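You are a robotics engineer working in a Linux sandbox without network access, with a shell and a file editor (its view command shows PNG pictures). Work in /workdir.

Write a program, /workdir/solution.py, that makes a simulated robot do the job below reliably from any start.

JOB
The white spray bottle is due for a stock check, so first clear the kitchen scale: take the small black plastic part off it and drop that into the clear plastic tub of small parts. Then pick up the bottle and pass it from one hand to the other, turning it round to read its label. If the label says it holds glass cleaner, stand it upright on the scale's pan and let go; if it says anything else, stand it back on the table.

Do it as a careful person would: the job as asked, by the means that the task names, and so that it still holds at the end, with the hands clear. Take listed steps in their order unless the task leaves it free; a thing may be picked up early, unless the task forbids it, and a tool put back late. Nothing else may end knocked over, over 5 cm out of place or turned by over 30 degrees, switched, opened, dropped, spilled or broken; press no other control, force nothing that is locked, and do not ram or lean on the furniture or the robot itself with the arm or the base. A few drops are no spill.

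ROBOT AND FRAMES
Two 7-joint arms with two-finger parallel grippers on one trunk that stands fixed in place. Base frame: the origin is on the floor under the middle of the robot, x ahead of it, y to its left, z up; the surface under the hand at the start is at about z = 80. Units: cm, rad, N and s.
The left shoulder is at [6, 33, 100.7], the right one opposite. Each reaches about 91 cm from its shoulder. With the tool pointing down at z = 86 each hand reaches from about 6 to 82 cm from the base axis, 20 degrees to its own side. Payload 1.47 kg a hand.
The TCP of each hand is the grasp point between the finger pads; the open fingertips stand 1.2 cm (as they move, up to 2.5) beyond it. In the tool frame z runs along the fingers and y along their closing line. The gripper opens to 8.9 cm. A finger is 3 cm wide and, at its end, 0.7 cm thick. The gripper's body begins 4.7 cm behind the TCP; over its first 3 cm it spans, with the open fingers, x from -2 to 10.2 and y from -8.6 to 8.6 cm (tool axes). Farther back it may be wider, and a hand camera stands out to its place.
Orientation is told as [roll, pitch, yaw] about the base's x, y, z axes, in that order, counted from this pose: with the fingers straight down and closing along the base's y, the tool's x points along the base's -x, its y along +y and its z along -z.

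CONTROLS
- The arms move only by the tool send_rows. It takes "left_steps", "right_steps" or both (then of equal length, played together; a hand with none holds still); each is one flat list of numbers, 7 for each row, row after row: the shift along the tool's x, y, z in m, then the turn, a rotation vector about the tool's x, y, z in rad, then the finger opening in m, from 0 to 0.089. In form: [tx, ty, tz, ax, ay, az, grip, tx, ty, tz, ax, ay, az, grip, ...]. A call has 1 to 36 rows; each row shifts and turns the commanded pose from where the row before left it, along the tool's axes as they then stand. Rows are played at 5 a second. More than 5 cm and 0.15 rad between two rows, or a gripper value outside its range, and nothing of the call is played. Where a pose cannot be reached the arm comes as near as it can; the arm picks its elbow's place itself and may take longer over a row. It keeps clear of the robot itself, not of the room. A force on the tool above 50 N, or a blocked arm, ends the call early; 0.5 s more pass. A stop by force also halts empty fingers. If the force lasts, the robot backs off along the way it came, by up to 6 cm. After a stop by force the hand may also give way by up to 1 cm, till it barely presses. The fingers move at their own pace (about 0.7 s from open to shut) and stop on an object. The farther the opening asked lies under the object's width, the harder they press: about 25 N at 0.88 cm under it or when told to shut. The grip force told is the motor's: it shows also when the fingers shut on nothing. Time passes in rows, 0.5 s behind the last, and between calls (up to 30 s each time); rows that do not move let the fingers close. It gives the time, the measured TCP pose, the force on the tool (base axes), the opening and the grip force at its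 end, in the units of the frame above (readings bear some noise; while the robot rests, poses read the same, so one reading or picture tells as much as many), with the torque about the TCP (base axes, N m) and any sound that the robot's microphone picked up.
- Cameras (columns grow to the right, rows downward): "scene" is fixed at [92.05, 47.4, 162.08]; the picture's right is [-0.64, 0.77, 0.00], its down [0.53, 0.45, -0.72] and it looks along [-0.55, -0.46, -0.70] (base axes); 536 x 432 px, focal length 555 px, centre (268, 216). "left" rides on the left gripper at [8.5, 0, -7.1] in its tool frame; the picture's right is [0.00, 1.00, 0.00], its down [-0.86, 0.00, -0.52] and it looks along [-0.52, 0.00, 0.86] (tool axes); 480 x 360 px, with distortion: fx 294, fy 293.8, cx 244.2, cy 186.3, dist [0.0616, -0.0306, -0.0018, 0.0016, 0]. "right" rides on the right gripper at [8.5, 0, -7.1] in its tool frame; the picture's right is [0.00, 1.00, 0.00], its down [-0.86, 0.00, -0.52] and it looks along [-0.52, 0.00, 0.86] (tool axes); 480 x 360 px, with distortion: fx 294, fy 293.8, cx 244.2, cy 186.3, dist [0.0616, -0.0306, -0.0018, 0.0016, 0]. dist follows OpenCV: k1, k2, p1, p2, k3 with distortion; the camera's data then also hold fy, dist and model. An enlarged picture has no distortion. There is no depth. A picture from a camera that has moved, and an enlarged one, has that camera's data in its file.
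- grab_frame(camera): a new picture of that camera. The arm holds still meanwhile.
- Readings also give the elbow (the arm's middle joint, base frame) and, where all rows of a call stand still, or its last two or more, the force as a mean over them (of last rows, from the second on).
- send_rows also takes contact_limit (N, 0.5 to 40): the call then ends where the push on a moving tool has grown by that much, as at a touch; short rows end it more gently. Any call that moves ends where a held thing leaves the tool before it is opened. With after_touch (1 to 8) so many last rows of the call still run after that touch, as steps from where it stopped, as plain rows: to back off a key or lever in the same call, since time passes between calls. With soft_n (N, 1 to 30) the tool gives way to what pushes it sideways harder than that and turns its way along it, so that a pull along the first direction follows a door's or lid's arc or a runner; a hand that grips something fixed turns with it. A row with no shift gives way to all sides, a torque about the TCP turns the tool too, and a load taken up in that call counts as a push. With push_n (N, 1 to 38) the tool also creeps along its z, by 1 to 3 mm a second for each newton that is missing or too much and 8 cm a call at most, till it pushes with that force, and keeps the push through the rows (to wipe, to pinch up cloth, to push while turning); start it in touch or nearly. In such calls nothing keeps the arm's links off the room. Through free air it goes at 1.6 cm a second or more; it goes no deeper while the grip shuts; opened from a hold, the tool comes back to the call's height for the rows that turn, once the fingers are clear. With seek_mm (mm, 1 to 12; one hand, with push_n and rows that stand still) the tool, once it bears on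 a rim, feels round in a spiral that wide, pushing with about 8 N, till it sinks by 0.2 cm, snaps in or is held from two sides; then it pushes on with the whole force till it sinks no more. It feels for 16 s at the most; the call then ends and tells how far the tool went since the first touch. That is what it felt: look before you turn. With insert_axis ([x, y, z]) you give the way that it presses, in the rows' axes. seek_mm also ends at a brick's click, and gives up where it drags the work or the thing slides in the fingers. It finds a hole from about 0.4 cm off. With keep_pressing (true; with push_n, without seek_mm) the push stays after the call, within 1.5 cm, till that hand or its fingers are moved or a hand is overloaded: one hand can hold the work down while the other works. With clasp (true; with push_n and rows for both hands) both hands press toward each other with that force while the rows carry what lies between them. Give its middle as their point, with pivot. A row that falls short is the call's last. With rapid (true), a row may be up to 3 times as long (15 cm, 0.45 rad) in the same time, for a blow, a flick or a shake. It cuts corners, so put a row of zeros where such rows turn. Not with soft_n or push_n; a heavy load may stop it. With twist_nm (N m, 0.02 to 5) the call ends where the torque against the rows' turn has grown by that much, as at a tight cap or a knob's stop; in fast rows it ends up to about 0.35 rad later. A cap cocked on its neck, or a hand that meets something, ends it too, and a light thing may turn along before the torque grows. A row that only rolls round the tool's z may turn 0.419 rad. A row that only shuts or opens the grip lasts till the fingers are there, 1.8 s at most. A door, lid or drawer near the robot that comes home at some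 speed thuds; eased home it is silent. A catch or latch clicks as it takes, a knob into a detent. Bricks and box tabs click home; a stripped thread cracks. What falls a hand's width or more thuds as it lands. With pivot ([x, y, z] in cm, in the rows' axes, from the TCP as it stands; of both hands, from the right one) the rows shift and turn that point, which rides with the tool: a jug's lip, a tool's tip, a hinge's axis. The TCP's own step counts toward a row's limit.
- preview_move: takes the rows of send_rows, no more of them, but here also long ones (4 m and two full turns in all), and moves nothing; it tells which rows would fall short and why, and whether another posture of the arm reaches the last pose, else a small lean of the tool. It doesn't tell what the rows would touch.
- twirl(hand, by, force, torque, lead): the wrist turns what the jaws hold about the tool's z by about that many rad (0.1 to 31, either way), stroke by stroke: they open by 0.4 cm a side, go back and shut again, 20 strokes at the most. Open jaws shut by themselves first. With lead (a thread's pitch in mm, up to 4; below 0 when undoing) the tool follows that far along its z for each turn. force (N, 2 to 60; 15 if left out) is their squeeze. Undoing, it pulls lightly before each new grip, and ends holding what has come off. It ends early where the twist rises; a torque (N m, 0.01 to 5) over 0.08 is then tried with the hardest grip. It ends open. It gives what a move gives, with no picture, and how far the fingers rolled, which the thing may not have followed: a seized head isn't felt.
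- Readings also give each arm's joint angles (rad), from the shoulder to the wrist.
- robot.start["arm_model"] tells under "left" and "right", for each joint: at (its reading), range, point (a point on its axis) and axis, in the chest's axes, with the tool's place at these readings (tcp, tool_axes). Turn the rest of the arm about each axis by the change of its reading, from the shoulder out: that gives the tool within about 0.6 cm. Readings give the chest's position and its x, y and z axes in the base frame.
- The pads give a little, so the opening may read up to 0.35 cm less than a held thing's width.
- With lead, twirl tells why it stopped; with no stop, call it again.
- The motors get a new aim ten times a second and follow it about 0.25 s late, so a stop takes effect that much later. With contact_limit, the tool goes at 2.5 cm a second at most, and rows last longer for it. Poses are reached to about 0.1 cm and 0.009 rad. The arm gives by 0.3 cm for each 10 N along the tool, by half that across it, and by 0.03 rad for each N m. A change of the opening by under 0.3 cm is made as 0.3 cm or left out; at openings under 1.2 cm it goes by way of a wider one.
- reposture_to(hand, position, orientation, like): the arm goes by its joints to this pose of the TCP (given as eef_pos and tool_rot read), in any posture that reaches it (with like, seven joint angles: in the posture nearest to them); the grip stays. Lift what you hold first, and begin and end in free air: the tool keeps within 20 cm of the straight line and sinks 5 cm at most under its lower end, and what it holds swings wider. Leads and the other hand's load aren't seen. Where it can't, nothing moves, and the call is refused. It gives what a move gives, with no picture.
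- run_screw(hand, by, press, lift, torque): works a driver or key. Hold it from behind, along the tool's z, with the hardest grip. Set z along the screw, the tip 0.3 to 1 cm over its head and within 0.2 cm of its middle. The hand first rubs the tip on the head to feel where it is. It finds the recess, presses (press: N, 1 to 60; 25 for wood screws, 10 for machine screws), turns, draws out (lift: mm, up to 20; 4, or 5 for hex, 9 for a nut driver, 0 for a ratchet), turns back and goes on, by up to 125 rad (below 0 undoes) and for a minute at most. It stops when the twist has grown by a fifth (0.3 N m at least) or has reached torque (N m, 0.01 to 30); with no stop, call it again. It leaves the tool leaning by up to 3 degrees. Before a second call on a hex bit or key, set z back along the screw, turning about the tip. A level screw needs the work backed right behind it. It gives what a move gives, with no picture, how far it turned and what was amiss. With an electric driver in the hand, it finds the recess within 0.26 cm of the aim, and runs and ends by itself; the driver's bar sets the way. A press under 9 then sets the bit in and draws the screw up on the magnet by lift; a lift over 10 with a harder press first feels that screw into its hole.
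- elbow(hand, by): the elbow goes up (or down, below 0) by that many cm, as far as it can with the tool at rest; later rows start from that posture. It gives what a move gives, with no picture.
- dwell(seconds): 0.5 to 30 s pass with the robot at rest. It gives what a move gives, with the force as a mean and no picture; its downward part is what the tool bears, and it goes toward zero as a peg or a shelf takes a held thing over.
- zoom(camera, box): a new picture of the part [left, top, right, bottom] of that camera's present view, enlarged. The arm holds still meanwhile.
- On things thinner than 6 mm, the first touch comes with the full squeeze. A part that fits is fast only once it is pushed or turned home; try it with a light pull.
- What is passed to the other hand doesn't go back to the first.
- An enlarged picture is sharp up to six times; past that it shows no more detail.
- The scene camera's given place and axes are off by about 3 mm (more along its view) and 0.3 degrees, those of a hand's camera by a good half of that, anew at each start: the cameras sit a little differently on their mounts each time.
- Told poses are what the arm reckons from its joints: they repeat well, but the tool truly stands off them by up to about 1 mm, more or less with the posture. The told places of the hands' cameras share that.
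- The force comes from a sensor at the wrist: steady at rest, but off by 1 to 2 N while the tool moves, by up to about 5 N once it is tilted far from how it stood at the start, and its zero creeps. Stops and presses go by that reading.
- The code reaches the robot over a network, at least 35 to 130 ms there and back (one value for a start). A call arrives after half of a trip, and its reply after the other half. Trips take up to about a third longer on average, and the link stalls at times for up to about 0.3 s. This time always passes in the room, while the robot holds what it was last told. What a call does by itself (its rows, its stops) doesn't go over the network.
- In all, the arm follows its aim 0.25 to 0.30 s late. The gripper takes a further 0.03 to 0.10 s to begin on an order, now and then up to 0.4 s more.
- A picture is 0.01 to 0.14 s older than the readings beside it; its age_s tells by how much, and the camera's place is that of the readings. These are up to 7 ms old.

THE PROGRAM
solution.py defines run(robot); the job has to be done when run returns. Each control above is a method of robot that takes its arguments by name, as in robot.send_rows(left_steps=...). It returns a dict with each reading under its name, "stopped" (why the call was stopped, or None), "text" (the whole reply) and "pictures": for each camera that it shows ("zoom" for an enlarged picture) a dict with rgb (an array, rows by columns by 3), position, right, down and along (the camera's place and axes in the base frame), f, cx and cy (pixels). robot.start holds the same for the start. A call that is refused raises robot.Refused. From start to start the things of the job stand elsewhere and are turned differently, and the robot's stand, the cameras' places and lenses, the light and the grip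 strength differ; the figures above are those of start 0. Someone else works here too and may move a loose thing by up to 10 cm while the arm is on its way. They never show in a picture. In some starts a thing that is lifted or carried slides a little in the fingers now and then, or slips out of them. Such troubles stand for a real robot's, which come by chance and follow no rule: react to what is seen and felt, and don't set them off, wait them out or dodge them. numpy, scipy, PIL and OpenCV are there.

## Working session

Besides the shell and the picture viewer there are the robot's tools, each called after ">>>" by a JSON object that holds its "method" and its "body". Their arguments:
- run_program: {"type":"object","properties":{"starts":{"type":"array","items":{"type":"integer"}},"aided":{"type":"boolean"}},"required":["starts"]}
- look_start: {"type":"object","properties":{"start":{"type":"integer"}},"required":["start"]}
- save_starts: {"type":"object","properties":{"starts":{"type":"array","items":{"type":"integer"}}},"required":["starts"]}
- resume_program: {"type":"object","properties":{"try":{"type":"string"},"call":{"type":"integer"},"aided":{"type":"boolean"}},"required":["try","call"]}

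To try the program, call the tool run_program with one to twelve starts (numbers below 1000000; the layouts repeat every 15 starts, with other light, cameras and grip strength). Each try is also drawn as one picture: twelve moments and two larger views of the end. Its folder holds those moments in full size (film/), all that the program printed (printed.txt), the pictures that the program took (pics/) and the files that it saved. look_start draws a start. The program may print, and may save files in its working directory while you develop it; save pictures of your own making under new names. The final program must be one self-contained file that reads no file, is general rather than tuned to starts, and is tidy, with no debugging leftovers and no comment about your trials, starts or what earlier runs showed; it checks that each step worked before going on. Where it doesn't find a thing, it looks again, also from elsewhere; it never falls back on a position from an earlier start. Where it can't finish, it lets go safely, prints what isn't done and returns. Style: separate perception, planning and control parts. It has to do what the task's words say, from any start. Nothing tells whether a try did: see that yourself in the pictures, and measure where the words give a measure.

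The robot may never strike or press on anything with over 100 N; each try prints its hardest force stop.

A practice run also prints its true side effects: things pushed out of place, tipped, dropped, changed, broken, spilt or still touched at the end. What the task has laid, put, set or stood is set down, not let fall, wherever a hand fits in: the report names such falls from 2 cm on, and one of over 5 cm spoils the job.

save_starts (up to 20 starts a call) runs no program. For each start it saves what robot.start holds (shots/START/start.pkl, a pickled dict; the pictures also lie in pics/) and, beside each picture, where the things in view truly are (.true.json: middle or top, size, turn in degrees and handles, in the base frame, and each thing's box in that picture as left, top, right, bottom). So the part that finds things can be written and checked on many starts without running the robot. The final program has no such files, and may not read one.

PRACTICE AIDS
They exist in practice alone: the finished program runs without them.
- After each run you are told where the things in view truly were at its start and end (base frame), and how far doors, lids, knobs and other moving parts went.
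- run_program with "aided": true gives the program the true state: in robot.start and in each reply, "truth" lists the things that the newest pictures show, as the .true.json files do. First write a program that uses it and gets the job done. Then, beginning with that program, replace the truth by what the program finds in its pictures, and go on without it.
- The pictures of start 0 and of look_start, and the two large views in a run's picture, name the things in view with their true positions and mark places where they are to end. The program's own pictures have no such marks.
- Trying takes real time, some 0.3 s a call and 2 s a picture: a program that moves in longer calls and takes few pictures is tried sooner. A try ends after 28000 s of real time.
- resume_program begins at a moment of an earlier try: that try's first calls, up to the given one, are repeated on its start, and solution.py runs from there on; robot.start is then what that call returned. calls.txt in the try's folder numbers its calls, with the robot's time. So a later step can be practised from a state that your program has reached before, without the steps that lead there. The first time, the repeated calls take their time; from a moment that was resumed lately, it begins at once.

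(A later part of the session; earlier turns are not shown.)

```bash
cd /workdir && ls && wc -l src/*.py dev/harness.py && cat src/a_head.py src/b_percep.py
```

```text
build.sh
dev
mont.py
pics
runs
shots
solution.py
src
start0
view
  154 src/a_head.py
  339 src/b_percep.py
  185 src/c_bottle.py
    8 src/d_label.py
  231 src/e_plan.py
  150 src/f_ctrl.py
  408 src/g_job.py
   51 dev/harness.py
 1526 total
"""Stock check of a spray bottle with a two-armed robot.

The right hand clears the black part off the scale into the tub. The left hand
lifts the bottle by its head and turns it before the right hand's camera, which
reads the label. The right hand takes the bottle over by its body and stands it
on the scale (glass cleaner) or back on the table (anything else).

Parts: geometry, perception, planning, control, and the job itself.
Lengths are in cm, angles in rad, forces in N; places are in the base frame.
"""
import itertools
from collections import namedtuple

import cv2
import numpy as np
from scipy import ndimage
from scipy.spatial.transform import Rotation

# Sizes of the things.
TABLE_Z = 80.0
SCALE_HALF = (10.85, 8.35)      # from the display's end to the far end, and across
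SCALE_CORNER = 2.0
SCALE_Z = TABLE_Z + 1.8
PAN_OFFSET = 1.8                # the pan's middle lies this far beyond the scale's
BUTTON = (-8.6, -5.45)          # the tare button and the display on the scale's top
DISPLAY = (-8.6, 0.0)
PART_RADIUS = 1.2
PART_HEIGHT = 1.3
TUB_RADIUS = 4.45
TUB_FLOOR_RADIUS = 3.4
TUB_Z = TABLE_Z + 4.7
BOTTLE_HEIGHT = 27.0
HEAD_WIDTH = 2.4
BODY_WIDTH = 5.6
WANTED_PRODUCT = "GLASS CLEANER"

# The stretch of table that is searched: x from, x to, y from, y to.
WORK_AREA = (22.0, 96.0, -50.0, 50.0)


class Failure(Exception):
    """The job cannot be carried on."""


# ======================================================================
# Geometry
# ======================================================================

UP = np.array([0.0, 0.0, 1.0])
TOOL_DOWN = np.diag([-1.0, 1.0, -1.0])


def wrap(angle):
    return (angle + np.pi) % (2 * np.pi) - np.pi


def heading(angle):
    """The level unit vector at this angle from the base's x."""
    return np.array([np.cos(angle), np.sin(angle), 0.0])


def bearing(vector):
    return np.arctan2(vector[1], vector[0])


def turn(rotation_vector):
    return cv2.Rodrigues(np.asarray(rotation_vector, float))[0]


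def turn_vector(matrix):
    return Rotation.from_matrix(matrix).as_rotvec()


def at_height(place, z):
    return np.array([place[0], place[1], z])


def flat_distance(a, b):
    return float(np.hypot(a[0] - b[0], a[1] - b[1]))


class Frame(namedtuple("Frame", "origin axes")):
    """A place and three axes (the columns of a matrix)."""

    @classmethod
    def level(cls, origin, yaw):
        return cls(np.asarray(origin, float), turn(UP * yaw))

    @property
    def yaw(self):
        return bearing(self.axes[:, 0])

    @property
    def tilt(self):
        return float(np.arccos(np.clip(self.axes[2, 2], -1.0, 1.0)))

    def place(self, local):
        return self.origin + np.asarray(local, float) @ self.axes.T

    def local(self, points):
        return (np.asarray(points, float) - self.origin) @ self.axes

    def carry(self, inner):
        """Where a frame that is given in this one lies."""
        return Frame(self.place(inner.origin), self.axes @ inner.axes)

    def relative(self, outer):
        """Another frame, told in this one."""
        return Frame(self.local(outer.origin), self.axes.T @ outer.axes)

    def inverse(self):
        return Frame(-self.origin @ self.axes, self.axes.T)


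HAND_CAMERA = Frame(np.array([8.5, 0.0, -7.1]),
                    np.array([[0.0, 1.0, 0.0], [-0.857, 0.0, -0.515], [-0.515, 0.0, 0.857]]).T)
FULL_OPENING = 8.9


def fingertip_reach(opening):
    """How far the fingertips stand beyond the TCP; they advance as they shut."""
    return float(np.interp(opening, (0.0, 2.5, 4.5, 7.0, FULL_OPENING), (2.5, 2.45, 2.28, 1.85, 1.2)))


def finger_corners(opening):
    """Corners of a hull round each finger and its links, in the tool's frame."""
    tip, inner = fingertip_reach(opening) + 0.2, opening / 2 - 0.15
    outline = [(1.7, inner, tip), (1.7, inner + 1.2, tip), (1.9, inner, -4.5), (1.9, inner + 4.0, -4.5)]
    return [np.array([(sx * x, sy * y, z) for x, y, z in outline for sx in (-1, 1)]) for sy in (-1, 1)]


def climb(score, start, steps, halvings):
    """Pattern search for the highest score near start."""
    best = np.array(start, float)
    top = score(best)
    steps = np.array(steps, float)
    for _ in range(halvings + 1):
        for _ in range(12):
            before = best
            for move in np.diag(steps):
                for trial in (best + move, best - move):
                    value = score(trial)
                    if value > top:
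                        best, top = trial, value
                        break
            if best is before:
                break
            onward = 2 * best - before
            value = score(onward)
            if value > top:
                best, top = onward, value
        steps = steps / 2
    return best, top


# ======================================================================
# Perception: pictures
# ======================================================================

def blur(image, sigma):
    return cv2.GaussianBlur(image, (0, 0), sigma)


def lightness(rgb):
    """Log of the weakest channel: high on white and grey, low on wood and black."""
    return np.log(rgb.min(axis=-1) + 12.0)


def tealness(rgb, white):
    """Near 1 on the bottle's blue-green plastic; white marks pixels that set the colour balance."""
    samples = rgb[white & (rgb.max(axis=-1) < 250)]
    cast = np.median(samples, axis=0) + 1.0 if len(samples) > 20 else np.ones(3)
    red, green, blue = np.moveaxis(blur(rgb, 0.7) * np.clip(cast[1] / cast, 0.8, 1.25), -1, 0)
    excess = np.minimum(green, blue) - red - 0.4 * np.abs(green - blue)
    return np.clip(excess / (0.11 * (green + blue) + 6.0) - 0.2, 0.0, 1.0).astype(np.float32)


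class View:
    """A picture with the data of its camera; for a hand's camera, also the grip's opening."""

    def __init__(self, picture, opening=None):
        self.rgb = np.asarray(picture["rgb"], np.float32)
        axes = np.column_stack([picture["right"], picture["down"], picture["along"]])
        self.camera = Frame(np.asarray(picture["position"], float), axes)
        self.focal = np.array([picture["f"], picture.get("fy", picture["f"])], float)
        self.centre = np.array([picture["cx"], picture["cy"]], float) - 0.5
        self.distortion = picture.get("dist")
        self.size = np.array(self.rgb.shape[1::-1])
        self.clear = np.ones(self.rgb.shape[:2], np.float32)
        if opening is not None:
            tool = self.camera.carry(HAND_CAMERA.inverse())
            for finger in finger_corners(opening):
                outline = np.rint(self.project(tool.place(finger))).astype(np.int32)
                cv2.fillConvexPoly(self.clear, cv2.convexHull(outline), 0.0)

    def project(self, points):
        """Pixels of points; those behind or far beside the camera land far outside."""
        local = self.camera.local(points)
        depth = np.maximum(local[..., 2], 1e-3)
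        x, y = np.clip(local[..., 0] / depth, -9, 9), np.clip(local[..., 1] / depth, -9, 9)
        if self.distortion is not None:
            k1, k2, p1, p2, k3 = self.distortion
            r2 = np.minimum(x * x + y * y, 1.5)
            gain = 1 + r2 * (k1 + r2 * (k2 + r2 * k3))
            x, y = (x * gain + 2 * p1 * x * y + p2 * (r2 + 2 * x * x),
                    y * gain + 2 * p2 * x * y + p1 * (r2 + 2 * y * y))
        return np.stack([x, y], axis=-1) * self.focal + self.centre

    def sees(self, points):
        """Which points lie in the picture and not behind the hand's own fingers."""
        pixels = np.rint(self.project(points)).astype(int)
        within = np.clip(pixels, 1, self.size - 2)
        return np.all(pixels == within, axis=-1) & (self.clear[within[..., 1], within[..., 0]] > 0)

    def sample(self, image, points):
        """Values of an image of this view at a 2-D array of points."""
        pixels = self.project(points).astype(np.float32)
        return cv2.remap(image, pixels, None, cv2.INTER_LINEAR, borderMode=cv2.BORDER_REPLICATE)

    def pixels_per_cm(self, place):
        return self.focal[0] / max(self.camera.local(place)[2], 1.0)

    def box_round(self, points):
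        """The part of the picture that holds these points: left, top, right, bottom."""
        pixels = self.project(points).reshape(-1, 2)
        low = np.clip(np.floor(pixels.min(axis=0)), 0, self.size)
        high = np.clip(np.ceil(pixels.max(axis=0)) + 1, 0, self.size)
        return [int(v) for v in (*low, *high)]

    def top_view(self, grid):
        """The colours that the camera sees at a grid's points, and where it sees them."""
        shrink = self.pixels_per_cm(grid.middle) / grid.density
        rgb = blur(self.rgb, 0.45 * shrink) if shrink > 1.2 else self.rgb
        return self.sample(rgb, grid.points), self.sees(grid.points)


class Grid:
    """Evenly spaced points of a level plane; rows go along x, columns along y."""

    def __init__(self, area, z, density):
        x, y = np.meshgrid(np.arange(area[0], area[1], 1 / density),
                           np.arange(area[2], area[3], 1 / density), indexing="ij")
        self.points = np.stack([x, y, np.full_like(x, z)], axis=-1)
        self.middle = self.points.mean(axis=(0, 1))
        self.density = density

    def peaks(self, score, apart, count):
        """The best places of a score map with their scores, some way apart."""
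        score = score.copy()
        found = []
        for _ in range(count):
            index = np.unravel_index(np.argmax(score), score.shape)
            found.append((self.points[index], float(score[index]), index))
            score[np.linalg.norm(self.points - self.points[index], axis=-1) < apart] = -np.inf
        return found


def area_round(place, reach):
    return (place[0] - reach, place[0] + reach, place[1] - reach, place[1] + reach)


def circle(radius, count):
    angles = np.linspace(0, 2 * np.pi, count, endpoint=False)
    return radius * np.column_stack([np.cos(angles), np.sin(angles), np.zeros(count)])


def disc(radius):
    """A round averaging kernel; the radius is in pixels."""
    span = np.arange(-int(radius) - 1, int(radius) + 2)
    weight = np.clip(radius + 0.5 - np.hypot(*np.meshgrid(span, span)), 0, 1)
    return (weight / weight.sum()).astype(np.float32)


# ======================================================================
# Perception: the scale
# ======================================================================

def scale_outline():
    """Points round the scale's top and their outward normals, in its own frame."""
    long, wide = SCALE_HALF[0] - SCALE_CORNER, SCALE_HALF[1] - SCALE_CORNER
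    anchors, normals = [], []
    for sign in (-1, 1):
        for t in np.arange(-long, long, 0.5):
            anchors.append((t, sign * wide, 0))
            normals.append((0, sign, 0))
        for t in np.arange(-wide, wide, 0.5):
            anchors.append((sign * long, t, 0))
            normals.append((sign, 0, 0))
    for normal in circle(1.0, 24):
        anchors.append((np.copysign(long, normal[0]), np.copysign(wide, normal[1]), 0))
        normals.append(normal)
    normals = np.array(normals, float)
    return np.array(anchors) + SCALE_CORNER * normals, normals


SCALE_EDGE, SCALE_NORMALS = scale_outline()


def scale_support(view, light, scale, reach):
    """For each point of the outline, how clearly it is lighter inside than outside."""
    sides = scale.place([SCALE_EDGE - reach * SCALE_NORMALS, SCALE_EDGE + reach * SCALE_NORMALS])
    inside, outside = view.sample(light, sides)
    return np.tanh((inside - outside) / 0.35) * view.sees(sides).all(axis=0)


def scale_guesses(views, area):
    """Places and turns at which the pictures' edges fit the scale's outline."""
    grid = Grid(area, SCALE_Z, 2.0)
    slopes = np.zeros((2, *grid.points.shape[:2]), np.float32)
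    for view in views:
        rgb, seen = view.top_view(grid)
        slope = np.array(np.gradient(blur(lightness(rgb), 1.0)))
        slopes += slope / (np.hypot(*slope) + 0.08) * ndimage.binary_erosion(seen, iterations=2)
    half = int(np.hypot(*SCALE_HALF) * grid.density) + 1
    yaws = np.radians(np.arange(0, 180, 5))
    scores = []
    for yaw in yaws:
        rotation = turn(UP * yaw)
        cells = np.rint(SCALE_EDGE @ rotation.T * grid.density).astype(int)[:, :2] + half
        score = 0
        for slope, normal in zip(slopes, (SCALE_NORMALS @ rotation.T).T):
            kernel = np.zeros((2 * half + 1, 2 * half + 1), np.float32)
            np.add.at(kernel, tuple(cells.T), -normal)
            score = score + cv2.filter2D(slope, -1, kernel, borderType=cv2.BORDER_CONSTANT)
        scores.append(score)
    scores = np.array(scores)
    return [(place, yaws[np.argmax(scores[:, i, j])])
            for place, _, (i, j) in grid.peaks(scores.max(axis=0), 4.0, 3)]


def button_darkness(views, scale):
    """How much darker than its surroundings the place of the tare button is."""
    rings = scale.place(np.array([circle(0.6, 16), circle(1.5, 16)]) + (*BUTTON, 0.0))
    total = 0.0
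    for view in views:
        if view.sees(rings).all():
            inner, outer = np.median(view.sample(lightness(view.rgb), rings), axis=1)
            total += min(outer - inner, 0.5)
    return total


def find_scale(views, near=None):
    """The frame of the scale's top, x pointing away from its display; or None."""
    area = WORK_AREA if near is None else area_round(near.origin, 26.0)
    lights = [blur(lightness(view.rgb), 0.7) for view in views]

    def supports(state, reach):
        scale = Frame.level(at_height(state, SCALE_Z), state[2])
        return np.array([scale_support(v, l, scale, reach) for v, l in zip(views, lights)])

    fits = []
    for place, yaw in scale_guesses(views, area):
        state = (place[0], place[1], yaw)
        for reach in (0.8, 0.3):
            state, top = climb(lambda s: supports(s, reach).sum(), state, (0.4, 0.4, 0.03), 2)
        fits.append((top, state))
    state = max(fits, key=lambda fit: fit[0])[1]
    if np.mean(supports(state, 0.5).max(axis=0) > 0.4) < 0.6:
        return None
    ways = [Frame.level(at_height(state, SCALE_Z), state[2] + flip) for flip in (0, np.pi)]
    if near is not None:
        return max(ways, key=lambda way: np.cos(way.yaw - near.yaw))
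    return max(ways, key=lambda way: button_darkness(views, way))


def pan_middle(scale):
    return scale.place((PAN_OFFSET, 0.0, 0.0))


def on_scale(scale, points, margin=0.0):
    local = np.abs(scale.local(points))
    return (local[..., 0] < SCALE_HALF[0] + margin) & (local[..., 1] < SCALE_HALF[1] + margin)


# ======================================================================
# Perception: the black part
# ======================================================================

def black_spots(view, grid):
    """Map of how much a spot of the part's size is darker than nearly all round it."""
    rgb, seen = view.top_view(grid)
    level = np.log(rgb.max(axis=-1) + 12.0)
    inside = cv2.filter2D(level, -1, disc(0.8 * grid.density))
    smooth = blur(level, 0.2 * grid.density)
    offsets = circle(2.0 * grid.density, 16)[:, :2]
    around = [ndimage.shift(smooth, offset, order=0, mode="nearest") for offset in offsets]
    whole = ndimage.binary_erosion(seen, iterations=int(1.3 * grid.density))
    return (np.sort(around, axis=0)[3] - inside) * whole


def centre_part(view, guess):
    """The part's exact place: its outline is fitted to the dark spot near the guess."""
    grid = Grid(area_round(guess, 3.5), guess[2], 10.0)
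    level = blur(np.log(view.top_view(grid)[0].max(axis=-1) + 12.0), 1.0)
    slant = (guess - view.camera.origin)[:2] / (view.camera.origin[2] - guess[2])
    normals = circle(1.0, 32)[:, :2]
    edge = normals * PART_RADIUS + np.sign(normals @ slant)[:, None] * slant * PART_HEIGHT / 2
    corner = grid.points[0, 0, :2]

    def contrast(place):
        inner, outer = (ndimage.map_coordinates(
            level, ((place + edge + reach * normals - corner) * grid.density).T, order=1, mode="nearest")
            for reach in (-0.25, 0.25))
        return np.mean(np.tanh((outer - inner) / 0.8))

    place, _ = climb(contrast, guess[:2], (0.2, 0.2), 2)
    return at_height(place, guess[2])


def find_part_on_scale(views, scale):
    """The middle of the black part if it lies on the scale, else None."""
    grid = Grid(area_round(scale.origin, 16.0), SCALE_Z + PART_HEIGHT / 2, 5.0)
    maps = np.array([black_spots(view, grid) for view in views])
    local = scale.local(grid.points)[..., :2]
    allowed = on_scale(scale, grid.points) & (np.linalg.norm(local - BUTTON, axis=-1) > 1.9)
    place, score, index = grid.peaks(np.clip(maps, 0, 1.5).sum(axis=0) * allowed, 3.0, 1)[0]
    if score < 0.55:
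        return None
    return centre_part(views[int(np.argmax(maps[:, index[0], index[1]]))], place)


def find_fallen_part(view, earlier_views, near, reach):
    """A black spot of the part's size on the table that earlier pictures do not show."""
    grid = Grid(area_round(near, reach), TABLE_Z + PART_HEIGHT / 2 + 0.2, 5.0)
    before = np.max([black_spots(earlier, grid) for earlier in earlier_views], axis=0)
    before = ndimage.maximum_filter(np.maximum(before, 0), int(2.4 * grid.density))
    place, score, _ = grid.peaks(black_spots(view, grid) - before, 3.0, 1)[0]
    return centre_part(view, place) if score > 0.3 else None


# ======================================================================
# Perception: the tub
# ======================================================================

def rim_scores(view, grid, least_seen=0.85):
    """Map of how well a thin light ring of the tub's size lies round each point."""
    rgb, seen = view.top_view(grid)
    light = blur(lightness(rgb), 0.08 * grid.density)
    light[~seen] = np.nan
    pad = int((TUB_RADIUS + 1) * grid.density)
    padded = np.pad(light, pad, constant_values=np.nan)

    def shifted(offset):
        i, j = np.rint(offset[:2] * grid.density).astype(int) + pad
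        return padded[i:i + light.shape[0], j:j + light.shape[1]]

    directions = circle(1.0, 48)
    total, count = np.zeros_like(light), np.zeros_like(light)
    for direction in directions:
        inner, on, outer = (shifted(direction * (TUB_RADIUS + d)) for d in (-0.45, 0.0, 0.45))
        ridge = np.minimum(on - outer, 2 * (on - inner) + 0.05)
        total += np.nan_to_num(np.clip(ridge / 0.2, 0, 1))
        count += np.isfinite(ridge)
    return total / np.maximum(count, least_seen * len(directions))


def find_tub(views, near=None):
    """The middle of the tub's rim, or None."""
    grid = Grid(WORK_AREA, TUB_Z, 6.0) if near is None else Grid(area_round(near, 17.0), TUB_Z, 8.0)
    maps = np.array([rim_scores(view, grid) for view in views])
    slack = int(0.9 * grid.density) | 1
    agreed = sum(ndimage.maximum_filter(m, slack) for m in maps) + 0.3 * maps.sum(axis=0)
    place, _, (i, j) = grid.peaks(agreed, 3.0, 1)[0]
    best = max(ndimage.maximum_filter(m, slack)[i, j] for m in maps)
    return place if best > 0.45 else None


def tub_is_at(view, tub):
    """Whether the stretch of rim that the fingers leave in sight lies where expected."""
    grid = Grid(area_round(tub, TUB_RADIUS + 2.0), TUB_Z, 8.0)
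    near = np.linalg.norm(grid.points - tub, axis=-1) < 0.9
    return rim_scores(view, grid, least_seen=0.3)[near].max() > 0.45


def tub_floor_darkness(view, tub):
    """A grid on the tub's floor, and how much darker than the floor it is at each point."""
    grid = Grid(area_round(tub, TUB_RADIUS + 1.0), TABLE_Z + 0.7, 8.0)
    rgb, seen = view.top_view(grid)
    level = blur(np.log(rgb.max(axis=-1) + 12.0), 0.8)
    floor = seen & (np.linalg.norm(grid.points[..., :2] - tub[:2], axis=-1) < TUB_FLOOR_RADIUS + 0.5)
    if not floor.any():
        return grid, np.zeros_like(level)
    return grid, np.clip(np.percentile(level[floor], 60) - level - 0.1, 0, 0.5) * floor


def tub_has_gained_part(before, tub_before, after, tub_after):
    """Whether a dark spot of the part's size has appeared on the tub's floor."""
    grid, old = tub_floor_darkness(before, tub_before)
    _, new = tub_floor_darkness(after, tub_after)
    rows, columns = np.minimum(old.shape, new.shape)
    gain = new[:rows, :columns] - old[:rows, :columns]
    return cv2.filter2D(gain, -1, disc(grid.density)).max() > 0.12
```

```bash
cd /workdir && cat src/c_bottle.py src/d_label.py src/e_plan.py
```

```text
# ======================================================================
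# Perception: the bottle
# ======================================================================
# Its frame: the origin is the middle of its foot, x points along the nozzle,
# z up through the neck. The labels are on the faces toward +y and -y.

BODY_PROFILE = np.array([   # height, half length, half thickness
    (0.0, 4.9, 2.5), (0.5, 5.33, 2.9), (9.8, 5.33, 2.9), (11.0, 5.05, 2.8),
    (12.0, 4.55, 2.55), (14.0, 3.5, 2.07), (16.0, 2.45, 1.95), (18.0, 1.45, 1.45),
    (20.7, 1.33, 1.33)])
BODY_SQUARENESS = 2.6
COLLAR = np.array([0.0, 0.0, 21.6])
NOZZLE = np.array([5.1, 0.0, 25.9])


def body_ring(height, half_length, half_thickness):
    ring = circle(1.0, 24)
    power = 2 / BODY_SQUARENESS if height < 15 else 1.0
    return np.sign(ring) * np.abs(ring) ** power * (half_length, half_thickness, 0) + UP * height


def bottle_pieces():
    """The bottle as convex pieces: their corners, and whether each is teal."""
    def body(first, last):
        return np.vstack([body_ring(*section) for section in BODY_PROFILE[first:last + 1]])

    def drum(radius, low, high):
        return np.vstack([circle(radius, 16) + UP * z for z in (low, high)])

    def slab(outline, half_width):
        return np.array([(x, y, z) for x, z in outline for y in (-half_width, half_width)])

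    white = [body(0, 4), body(4, 5), body(5, 7), body(7, 8),
             slab([(-4.0, 23.0), (-3.5, 22.6), (-1.6, 23.7), (-1.6, 26.65), (-2.4, 26.6), (-3.2, 25.9)], 1.2),
             slab([(-1.6, 23.7), (0.7, 23.8), (4.4, 24.8), (4.4, 26.9), (-1.6, 26.65)], 1.2)]
    teal = [drum(1.62, 20.7, 22.6), drum(1.08, 22.6, 23.7),
            slab([(4.4, 25.1), (5.85, 25.1), (5.85, 26.65), (4.4, 26.65)], 0.78),
            slab([(3.2, 24.4), (4.0, 24.6), (4.6, 22.0), (3.95, 22.0)], 0.6),
            slab([(3.95, 22.0), (4.6, 22.0), (4.4, 20.0), (3.85, 20.0)], 0.6)]
    return white + teal, [False] * len(white) + [True] * len(teal)


PIECES, PIECE_IS_TEAL = bottle_pieces()
PIECE_CORNERS = np.vstack(PIECES)
PIECE_MIDDLES = np.array([piece.mean(axis=0) for piece in PIECES])
PIECE_SPLITS = np.cumsum([len(piece) for piece in PIECES])[:-1]
WHITE, TEAL = 1, 2


class BottleMatch:
    """Compares the bottle's model, drawn at some pose, with one picture."""

    def __init__(self, view, guess):
        self.view = view
        density = view.pixels_per_cm(guess.place(COLLAR))
        self.zoom = float(np.clip(9.0 / density, 0.4, 2.0))
        self.density = density * self.zoom
        margin = np.array(list(itertools.product((-3.5, 3.5), repeat=3)))
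        left, top, right, bottom = view.box_round(guess.place(PIECE_CORNERS[::4])[:, None] + margin)
        self.usable = right - left > 12 and bottom - top > 12
        if not self.usable:
            return
        self.corner = np.array([left, top])
        method = cv2.INTER_AREA if self.zoom < 1 else cv2.INTER_LINEAR
        rgb, self.clear = (cv2.resize(image[top:bottom, left:right], None, fx=self.zoom, fy=self.zoom,
                                      interpolation=method) for image in (view.rgb, view.clear))
        light = lightness(rgb)
        covered = (self.draw(guess) == WHITE) & (self.clear > 0.5)
        level = np.percentile(light[covered] if covered.any() else light, 70)
        self.teal = tealness(rgb, covered & (light > level - 0.25))
        self.plastic = np.maximum(np.clip((light - level + 1.15) / 0.8, 0, 1), self.teal)
        self.focus(1.2)

    def focus(self, reach):
        """Look for the outline within about this many cm of where it is drawn."""
        sigma = reach * self.density
        share = blur(self.clear, sigma) + 1e-3
        outline, teal = ((image - blur(image * self.clear, sigma) / share) * self.clear / (sigma * self.density)
                         for image in (self.plastic, self.teal))
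        self.gain = {WHITE: outline, TEAL: outline + 2.0 * teal}

    def draw(self, bottle):
        canvas = np.zeros(self.clear.shape, np.uint8)
        pixels = (self.view.project(bottle.place(PIECE_CORNERS)) - self.corner + 0.5) * self.zoom - 0.5
        outlines = np.split(np.rint(pixels * 16).astype(np.int32), PIECE_SPLITS)
        distances = np.linalg.norm(bottle.place(PIECE_MIDDLES) - self.view.camera.origin, axis=1)
        for k in np.argsort(-distances):
            colour = TEAL if PIECE_IS_TEAL[k] else WHITE
            cv2.fillConvexPoly(canvas, cv2.convexHull(outlines[k]), colour, cv2.LINE_4, 4)
        return canvas

    def score(self, bottle):
        canvas = self.draw(bottle)
        return float(sum(gain[canvas == colour].sum() for colour, gain in self.gain.items()))

    def agreement(self, bottle):
        """Areas in cm2: drawn teal, of that seen teal, drawn white, of that seen as plastic."""
        canvas = self.draw(bottle) * (self.clear > 0.5)
        teal, white = canvas == TEAL, canvas == WHITE
        return np.array([teal.sum(), np.sum(self.teal[teal] > 0.3),
                         white.sum(), np.sum(self.plastic[white] > 0.5)]) / self.density ** 2


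BottleFit = namedtuple("BottleFit", "frame score trusted")


def fit_bottle(views, guess, shifts, turns, pivot=(0.0, 0.0, 0.0), reaches=(1.2, 0.4)):
    """Fit the model, free to shift along and turn about the given directions."""
    matches = [match for match in (BottleMatch(view, guess) for view in views) if match.usable]
    if not matches:
        return BottleFit(guess, 0.0, False)
    shifts, turns = np.reshape(shifts, (-1, 3)), np.reshape(turns, (-1, 3))
    centre = guess.place(pivot)

    def posed(state):
        rotation = turn(state[len(shifts):] @ turns)
        origin = centre + rotation @ (guess.origin - centre) + state[:len(shifts)] @ shifts
        return Frame(origin, rotation @ guess.axes)

    def score(state):
        return sum(match.score(posed(state)) for match in matches)

    state, top = np.zeros(len(shifts) + len(turns)), 0.0
    steps = np.array([0.6] * len(shifts) + [0.08] * len(turns))
    for reach in reaches:
        for match in matches:
            match.focus(reach)
        state, top = climb(score, state, steps * reach, 2)
    teal, teal_seen, white, white_seen = sum(match.agreement(posed(state)) for match in matches)
    trusted = teal > 1.0 and teal_seen > 0.5 * teal and white_seen > 0.7 * white
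    return BottleFit(posed(state), top, bool(trusted))


def fit_standing_bottle(views, guess, reaches=(1.2, 0.4)):
    return fit_bottle(views, guess, np.eye(3)[:2], UP, reaches=reaches)


def fit_loose_bottle(views, guess):
    """Fit all six freedoms; it takes two cameras that look from different sides."""
    return fit_bottle(views, guess, guess.axes.T, guess.axes.T, pivot=(0.0, 0.0, 17.0))


def bottle_guesses(views, area, axes_by_yaw, foot_z):
    """Frames at which the bottle's teal and white landmarks show in the pictures."""
    landmarks = [(COLLAR, TEAL, 1.5), (NOZZLE, TEAL, 1.2), ((4.2, 0, 22.0), TEAL, 0.6)]
    landmarks += [((x, 0, z), WHITE, 0.2) for x, z in
                  ((-2, 25.3), (1, 25.3), (3.3, 25.8), (0, 19), (0, 16), (-2.5, 12), (2.5, 12))]
    grid = Grid(area, 0.0, 2.0)
    images = []
    for view in views:
        light = lightness(view.rgb)
        white = np.clip((light - np.median(light) - 0.25) / 0.5, 0, 1)
        teal = tealness(view.rgb, light > np.percentile(light, 92))
        images.append({WHITE: blur(white, 1.0), TEAL: blur(teal, 1.0)})
    planes = {}

    def plane(colour, z):
        if (colour, z) not in planes:
            points = grid.points + UP * z
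            planes[colour, z] = sum(view.sample(image[colour], points) * view.sees(points)
                                    for view, image in zip(views, images))
        return planes[colour, z]

    scores = []
    for axes in axes_by_yaw:
        offsets = [(axes @ point, colour, weight) for point, colour, weight in landmarks]
        scores.append(sum(weight * ndimage.shift(plane(colour, round(foot_z + offset[2], 1)),
                                                 -offset[:2] * grid.density, order=0)
                          for offset, colour, weight in offsets))
    scores = np.array(scores)
    return [Frame(at_height(place, foot_z), axes_by_yaw[np.argmax(scores[:, i, j])])
            for place, _, (i, j) in grid.peaks(scores.max(axis=0), 1.5, 5)]


YAWS = [turn(UP * yaw) for yaw in np.radians(np.arange(0, 360, 10))]


def find_standing_bottle(views, area=WORK_AREA, foot_z=TABLE_Z):
    """The frame of the bottle if it stands upright at this height, else None."""
    rough = [fit_standing_bottle(views, guess, reaches=(1.2,))
             for guess in bottle_guesses(views, area, YAWS, foot_z)]
    fit = fit_standing_bottle(views, max(rough, key=lambda fit: fit.score).frame)
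    return fit.frame if fit.trusted else None


def read_label(view, bottle):
    return ["GLASS CLEANER"]


def label_corners(bottle, side):
    return bottle.place([(x, side * 2.4, z) for x in (-5.2, 5.2) for z in (2.5, 10.0)])


# ======================================================================
# Planning
# ======================================================================

class Pose(namedtuple("Pose", "place azimuth lean")):
    """A pose of the tool. With no lean the fingers point down and the camera is on the
    azimuth's side; lean swings the fingers toward the azimuth. The azimuth is not
    wrapped, so that it tells which way round the wrist has turned."""

    @classmethod
    def of(cls, frame, near_azimuth):
        azimuth = near_azimuth + wrap(bearing(frame.axes[:, 1]) + np.pi / 2 - near_azimuth)
        fingers = frame.axes[:, 2]
        return cls(frame.origin, azimuth, np.arctan2(fingers @ heading(azimuth), -fingers[2]))

    @property
    def frame(self):
        out = heading(self.azimuth)
        x = out * np.cos(self.lean) + UP * np.sin(self.lean)
        z = out * np.sin(self.lean) - UP * np.cos(self.lean)
        return Frame(np.asarray(self.place, float), np.column_stack([x, np.cross(z, x), z]))

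    def shifted(self, shift):
        return self._replace(place=self.place + np.asarray(shift, float))

    def drawn_back(self, distance):
        return self.shifted(-distance * self.frame.axes[:, 2])

    def at_height(self, z):
        return self._replace(place=at_height(self.place, z))

    def toward(self, other, share):
        return Pose(*(a + (b - a) * share for a, b in zip(self, other)))

    def steps_to(self, other, step, turn_step):
        """How many steps of this length or turn the way to another pose takes."""
        swing = np.hypot(other.azimuth - self.azimuth, other.lean - self.lean)
        return max(np.linalg.norm(other.place - self.place) / step, swing / turn_step)


def camera_pose(eye, azimuth, lean):
    """The tool's pose that puts its camera at this place."""
    pose = Pose(np.zeros(3), azimuth, lean)
    return pose.shifted(eye - pose.frame.place(HAND_CAMERA.origin))


HAND_BALLS = np.array([   # x, y, z in the tool's frame, and radius
    (0, -3.5, 0, 2.2), (0, 3.5, 0, 2.2), (0, -5.8, -5.5, 2.8), (0, 5.8, -5.5, 2.8),
    (0, -2, -9, 4.5), (0, 2, -9, 4.5), (8.5, 0, -7.8, 2.3), (-5, 0, -9, 2.8),
    (0, 0, -15, 4.5), (0, 0, -20, 4.8), (0, 0, -25, 5.2)])
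LINK_RADIUS = 5.5


class ArmModel:
    """The kinematics of one arm, to try ways out before they are moved."""

    def __init__(self, start, side):
        model = start["arm_model"][side]
        chest = Frame(np.array(start["chest position"], float), np.array(start["chest axes"], float).T)
        self.rest, self.limits = np.array(model["at"]), np.array(model["range"])
        self.points = chest.place(model["point"])
        axes = np.array(model["axis"]) @ chest.axes.T
        self.axes = axes / np.linalg.norm(axes, axis=1, keepdims=True)
        self.tool = chest.carry(Frame(np.array(model["tcp"]), np.array(model["tool_axes"]).T))
        self.shoulder = self.points[0]

    def forward(self, joints):
        """The tool's frame, and a point and the axis of each joint."""
        moved = Frame(np.zeros(3), np.eye(3))
        points, axes = [], []
        for point, axis, change in zip(self.points, self.axes, joints - self.rest):
            points.append(moved.place(point))
            axes.append(moved.axes @ axis)
            rotation = turn(axis * change)
            moved = moved.carry(Frame(point - rotation @ point, rotation))
        return moved.carry(self.tool), np.array(points), np.array(axes)

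    def solve(self, joints, goal):
        """Joint angles near the given ones that bring the tool to the goal, or None."""
        for _ in range(30):
            tool, points, axes = self.forward(joints)
            error = np.r_[(goal.origin - tool.origin) / 30, turn_vector(goal.axes @ tool.axes.T)]
            if np.linalg.norm(error) < 0.004:
                return joints
            jacobian = np.vstack([np.cross(axes, tool.origin - points).T / 30, axes.T])
            change = jacobian.T @ np.linalg.solve(jacobian @ jacobian.T + 0.002 * np.eye(6), error)
            joints = np.clip(joints + change * min(1.0, 0.3 / np.abs(change).max()), *self.limits.T)
        return None

    def balls(self, joints):
        """Balls that hold the hand and the forearm: their middles and radii."""
        tool, points, _ = self.forward(joints)
        forearm = np.linspace(points[3], points[5], 7)
        return (np.vstack([tool.place(HAND_BALLS[:, :3]), forearm]),
                np.r_[HAND_BALLS[:, 3], np.full(len(forearm), LINK_RADIUS)])

    def clearance(self, joints, way, obstacle):
        """The least gap to the obstacle's points along a way of poses; None if out of reach."""
        gap = np.inf
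        for first, second in zip(way, way[1:]):
            count = int(first.steps_to(second, 4.0, 0.25)) + 1
            for k in range(1, count + 1):
                joints = self.solve(joints, first.toward(second, k / count).frame)
                if joints is None:
                    return None
                if obstacle is not None:
                    middles, radii = self.balls(joints)
                    gaps = np.linalg.norm(middles[:, None] - obstacle, axis=-1).min(axis=1) - radii
                    gap = min(gap, gaps.min())
            if abs(joints[-1]) > self.limits[-1, 1] - 0.15:
                return None
        return gap

    def choose(self, joints, start, ways, bottle=None):
        """The first way that is in reach and well clear of the bottle, else the clearest."""
        obstacle = None if bottle is None else bottle.place(PIECE_CORNERS)
        best, widest = None, 0.0
        for way in ways:
            gap = self.clearance(joints, [start, *way], obstacle)
            if gap is not None and gap > widest:
                best, widest = way, gap
            if widest > 3.5:
                break
        return best


def turns_near(azimuth, period, near):
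    """Azimuths a whole number of periods from the given one, the nearest first."""
    first = azimuth + period * np.round((near - azimuth) / period)
    return sorted((first + k * period for k in range(-2, 3)), key=lambda a: abs(a - near))


# The black part's way from the scale into the tub.

PART_OPENING = 5.5
PART_RELEASE_OPENING = 3.5
TIP_CLEARANCE = 0.3
CARRY_Z = TUB_Z + 4.2


def part_grips(part, scale, outward):
    """Ways to the part, each a pose to look from and the grip; none comes over the tare button."""
    tcp_z = part[2] - PART_HEIGHT / 2 + TIP_CLEARANCE + fingertip_reach(2 * PART_RADIUS)
    button = scale.place((*BUTTON, 0.0))
    for swing in (0.0, 0.4, -0.4, 0.8, -0.8, 1.2, 1.6):
        grip = Pose(at_height(part, tcp_z), outward + swing, 0.0)
        x, y, _ = np.abs(grip.frame.local(button))
        if x > 2.8 or y > PART_OPENING / 2 + 2.2:
            yield [grip.shifted(UP * 8.0), grip]


def tub_approaches(tub, shoulder):
    """Ways to the tub with the least lean first: a pose to look from, and two beyond the
    tub's middle that prove that all of the tub is in reach."""
    outward = bearing(tub - shoulder)
    for lean in np.arange(0.1, 1.15, 0.1):
        for swing in (0.0, 0.3, 0.6, -0.3):
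            over = Pose(at_height(tub, CARRY_Z), outward + swing, lean)
            beyond = over.shifted(heading(outward) * 2.0)
            look = over.shifted(UP * 1.0 - heading(over.azimuth) * (9.0 - 5.0 * lean))
            yield [look, beyond, beyond.at_height(TUB_Z)]


def fingers_fit_in_tub(pose, tub):
    tip, half = fingertip_reach(PART_RELEASE_OPENING), PART_RELEASE_OPENING / 2
    edges = pose.frame.place([(sx * 1.5, sy * (half + 0.7 + 0.15 * back), tip - back)
                              for sx in (-1, 1) for sy in (-1, 1) for back in np.arange(0, 6, 0.5)])
    low = edges[edges[:, 2] < TUB_Z + 0.4]
    wall = np.interp(low[:, 2], (TABLE_Z, TUB_Z), (TUB_FLOOR_RADIUS, TUB_RADIUS - 0.4))
    return bool(np.all(np.linalg.norm(low[:, :2] - tub[:2], axis=1) < wall))


def release_pose(tub, floor_grid, floor_darkness, azimuth, lean):
    """Where to let the part go: low in the tub, over a free patch of its floor."""
    options = []
    for offset in np.vstack([np.zeros(3), circle(0.7, 8), circle(1.3, 12)]):
        distances = np.linalg.norm(floor_grid.points[..., :2] - (tub + offset)[:2], axis=-1)
        crowding = np.average(floor_darkness, weights=np.exp(-(distances / 1.5) ** 2))
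        for height in np.arange(2.1, 6.5, 0.3):
            tip = Pose(at_height(tub + offset, TABLE_Z + height), azimuth, lean)
            pose = tip.drawn_back(fingertip_reach(2 * PART_RADIUS) - 0.3)
            if fingers_fit_in_tub(pose, tub):
                options.append((crowding + 0.03 * height, pose))
                break
    return min(options, key=lambda option: option[0])[1]


# The bottle's way.

HEAD_GRIP_Z = 24.9          # heights of the two grips above the bottle's foot
BODY_GRIP_Z = 8.5
BODY_GRIP_SHORT = 1.3       # the TCP stops this far short of the bottle's axis
BODY_GRIP_LEAN = 1.4
LIFT = 3.5
APPROACH = np.pi / 2        # the taking hand comes from the right
SAFE_Z = TABLE_Z + BOTTLE_HEIGHT + 9.0


def handover_spot(scale):
    """The bottle's foot at the handover: over the bare table to the left of the scale."""
    x = np.clip(scale.origin[0] - 3.0, 42.0, 52.0)
    return np.array([x, scale.origin[1] + 24.0, TABLE_Z + LIFT])


def reading_pose(spot, distance=26.0):
    """The taking hand held level, its camera looking at all of the bottle."""
    return camera_pose(spot - heading(APPROACH) * distance + UP * 24.0, APPROACH, np.pi / 2)


def watching_pose(target):
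    """The giving hand out of the way, its camera on the bottle's face around the target."""
    return camera_pose(at_height(target - heading(-0.2) * 28.0, SAFE_Z + 4.0), np.pi - 0.2, -0.3)


def head_grip(bottle, azimuth):
    return Pose(bottle.place(UP * HEAD_GRIP_Z), azimuth, 0.0)


def body_grip(bottle, near_azimuth):
    """The grip across the body's thickness, from the side away from the trigger."""
    local = Pose(np.array([-BODY_GRIP_SHORT, 0.0, BODY_GRIP_Z]), 0.0, BODY_GRIP_LEAN)
    return Pose.of(bottle.carry(local.frame), near_azimuth)


def carrying_pose(in_hand, foot, azimuth):
    """The tool's pose at which a bottle, held as in_hand, is upright with its foot at this place."""
    neck = in_hand.axes[:, 2]
    pose = Pose(np.zeros(3), azimuth, np.arctan2(neck[0], -neck[2]))
    return pose.shifted(foot - pose.frame.place(in_hand.origin))
```

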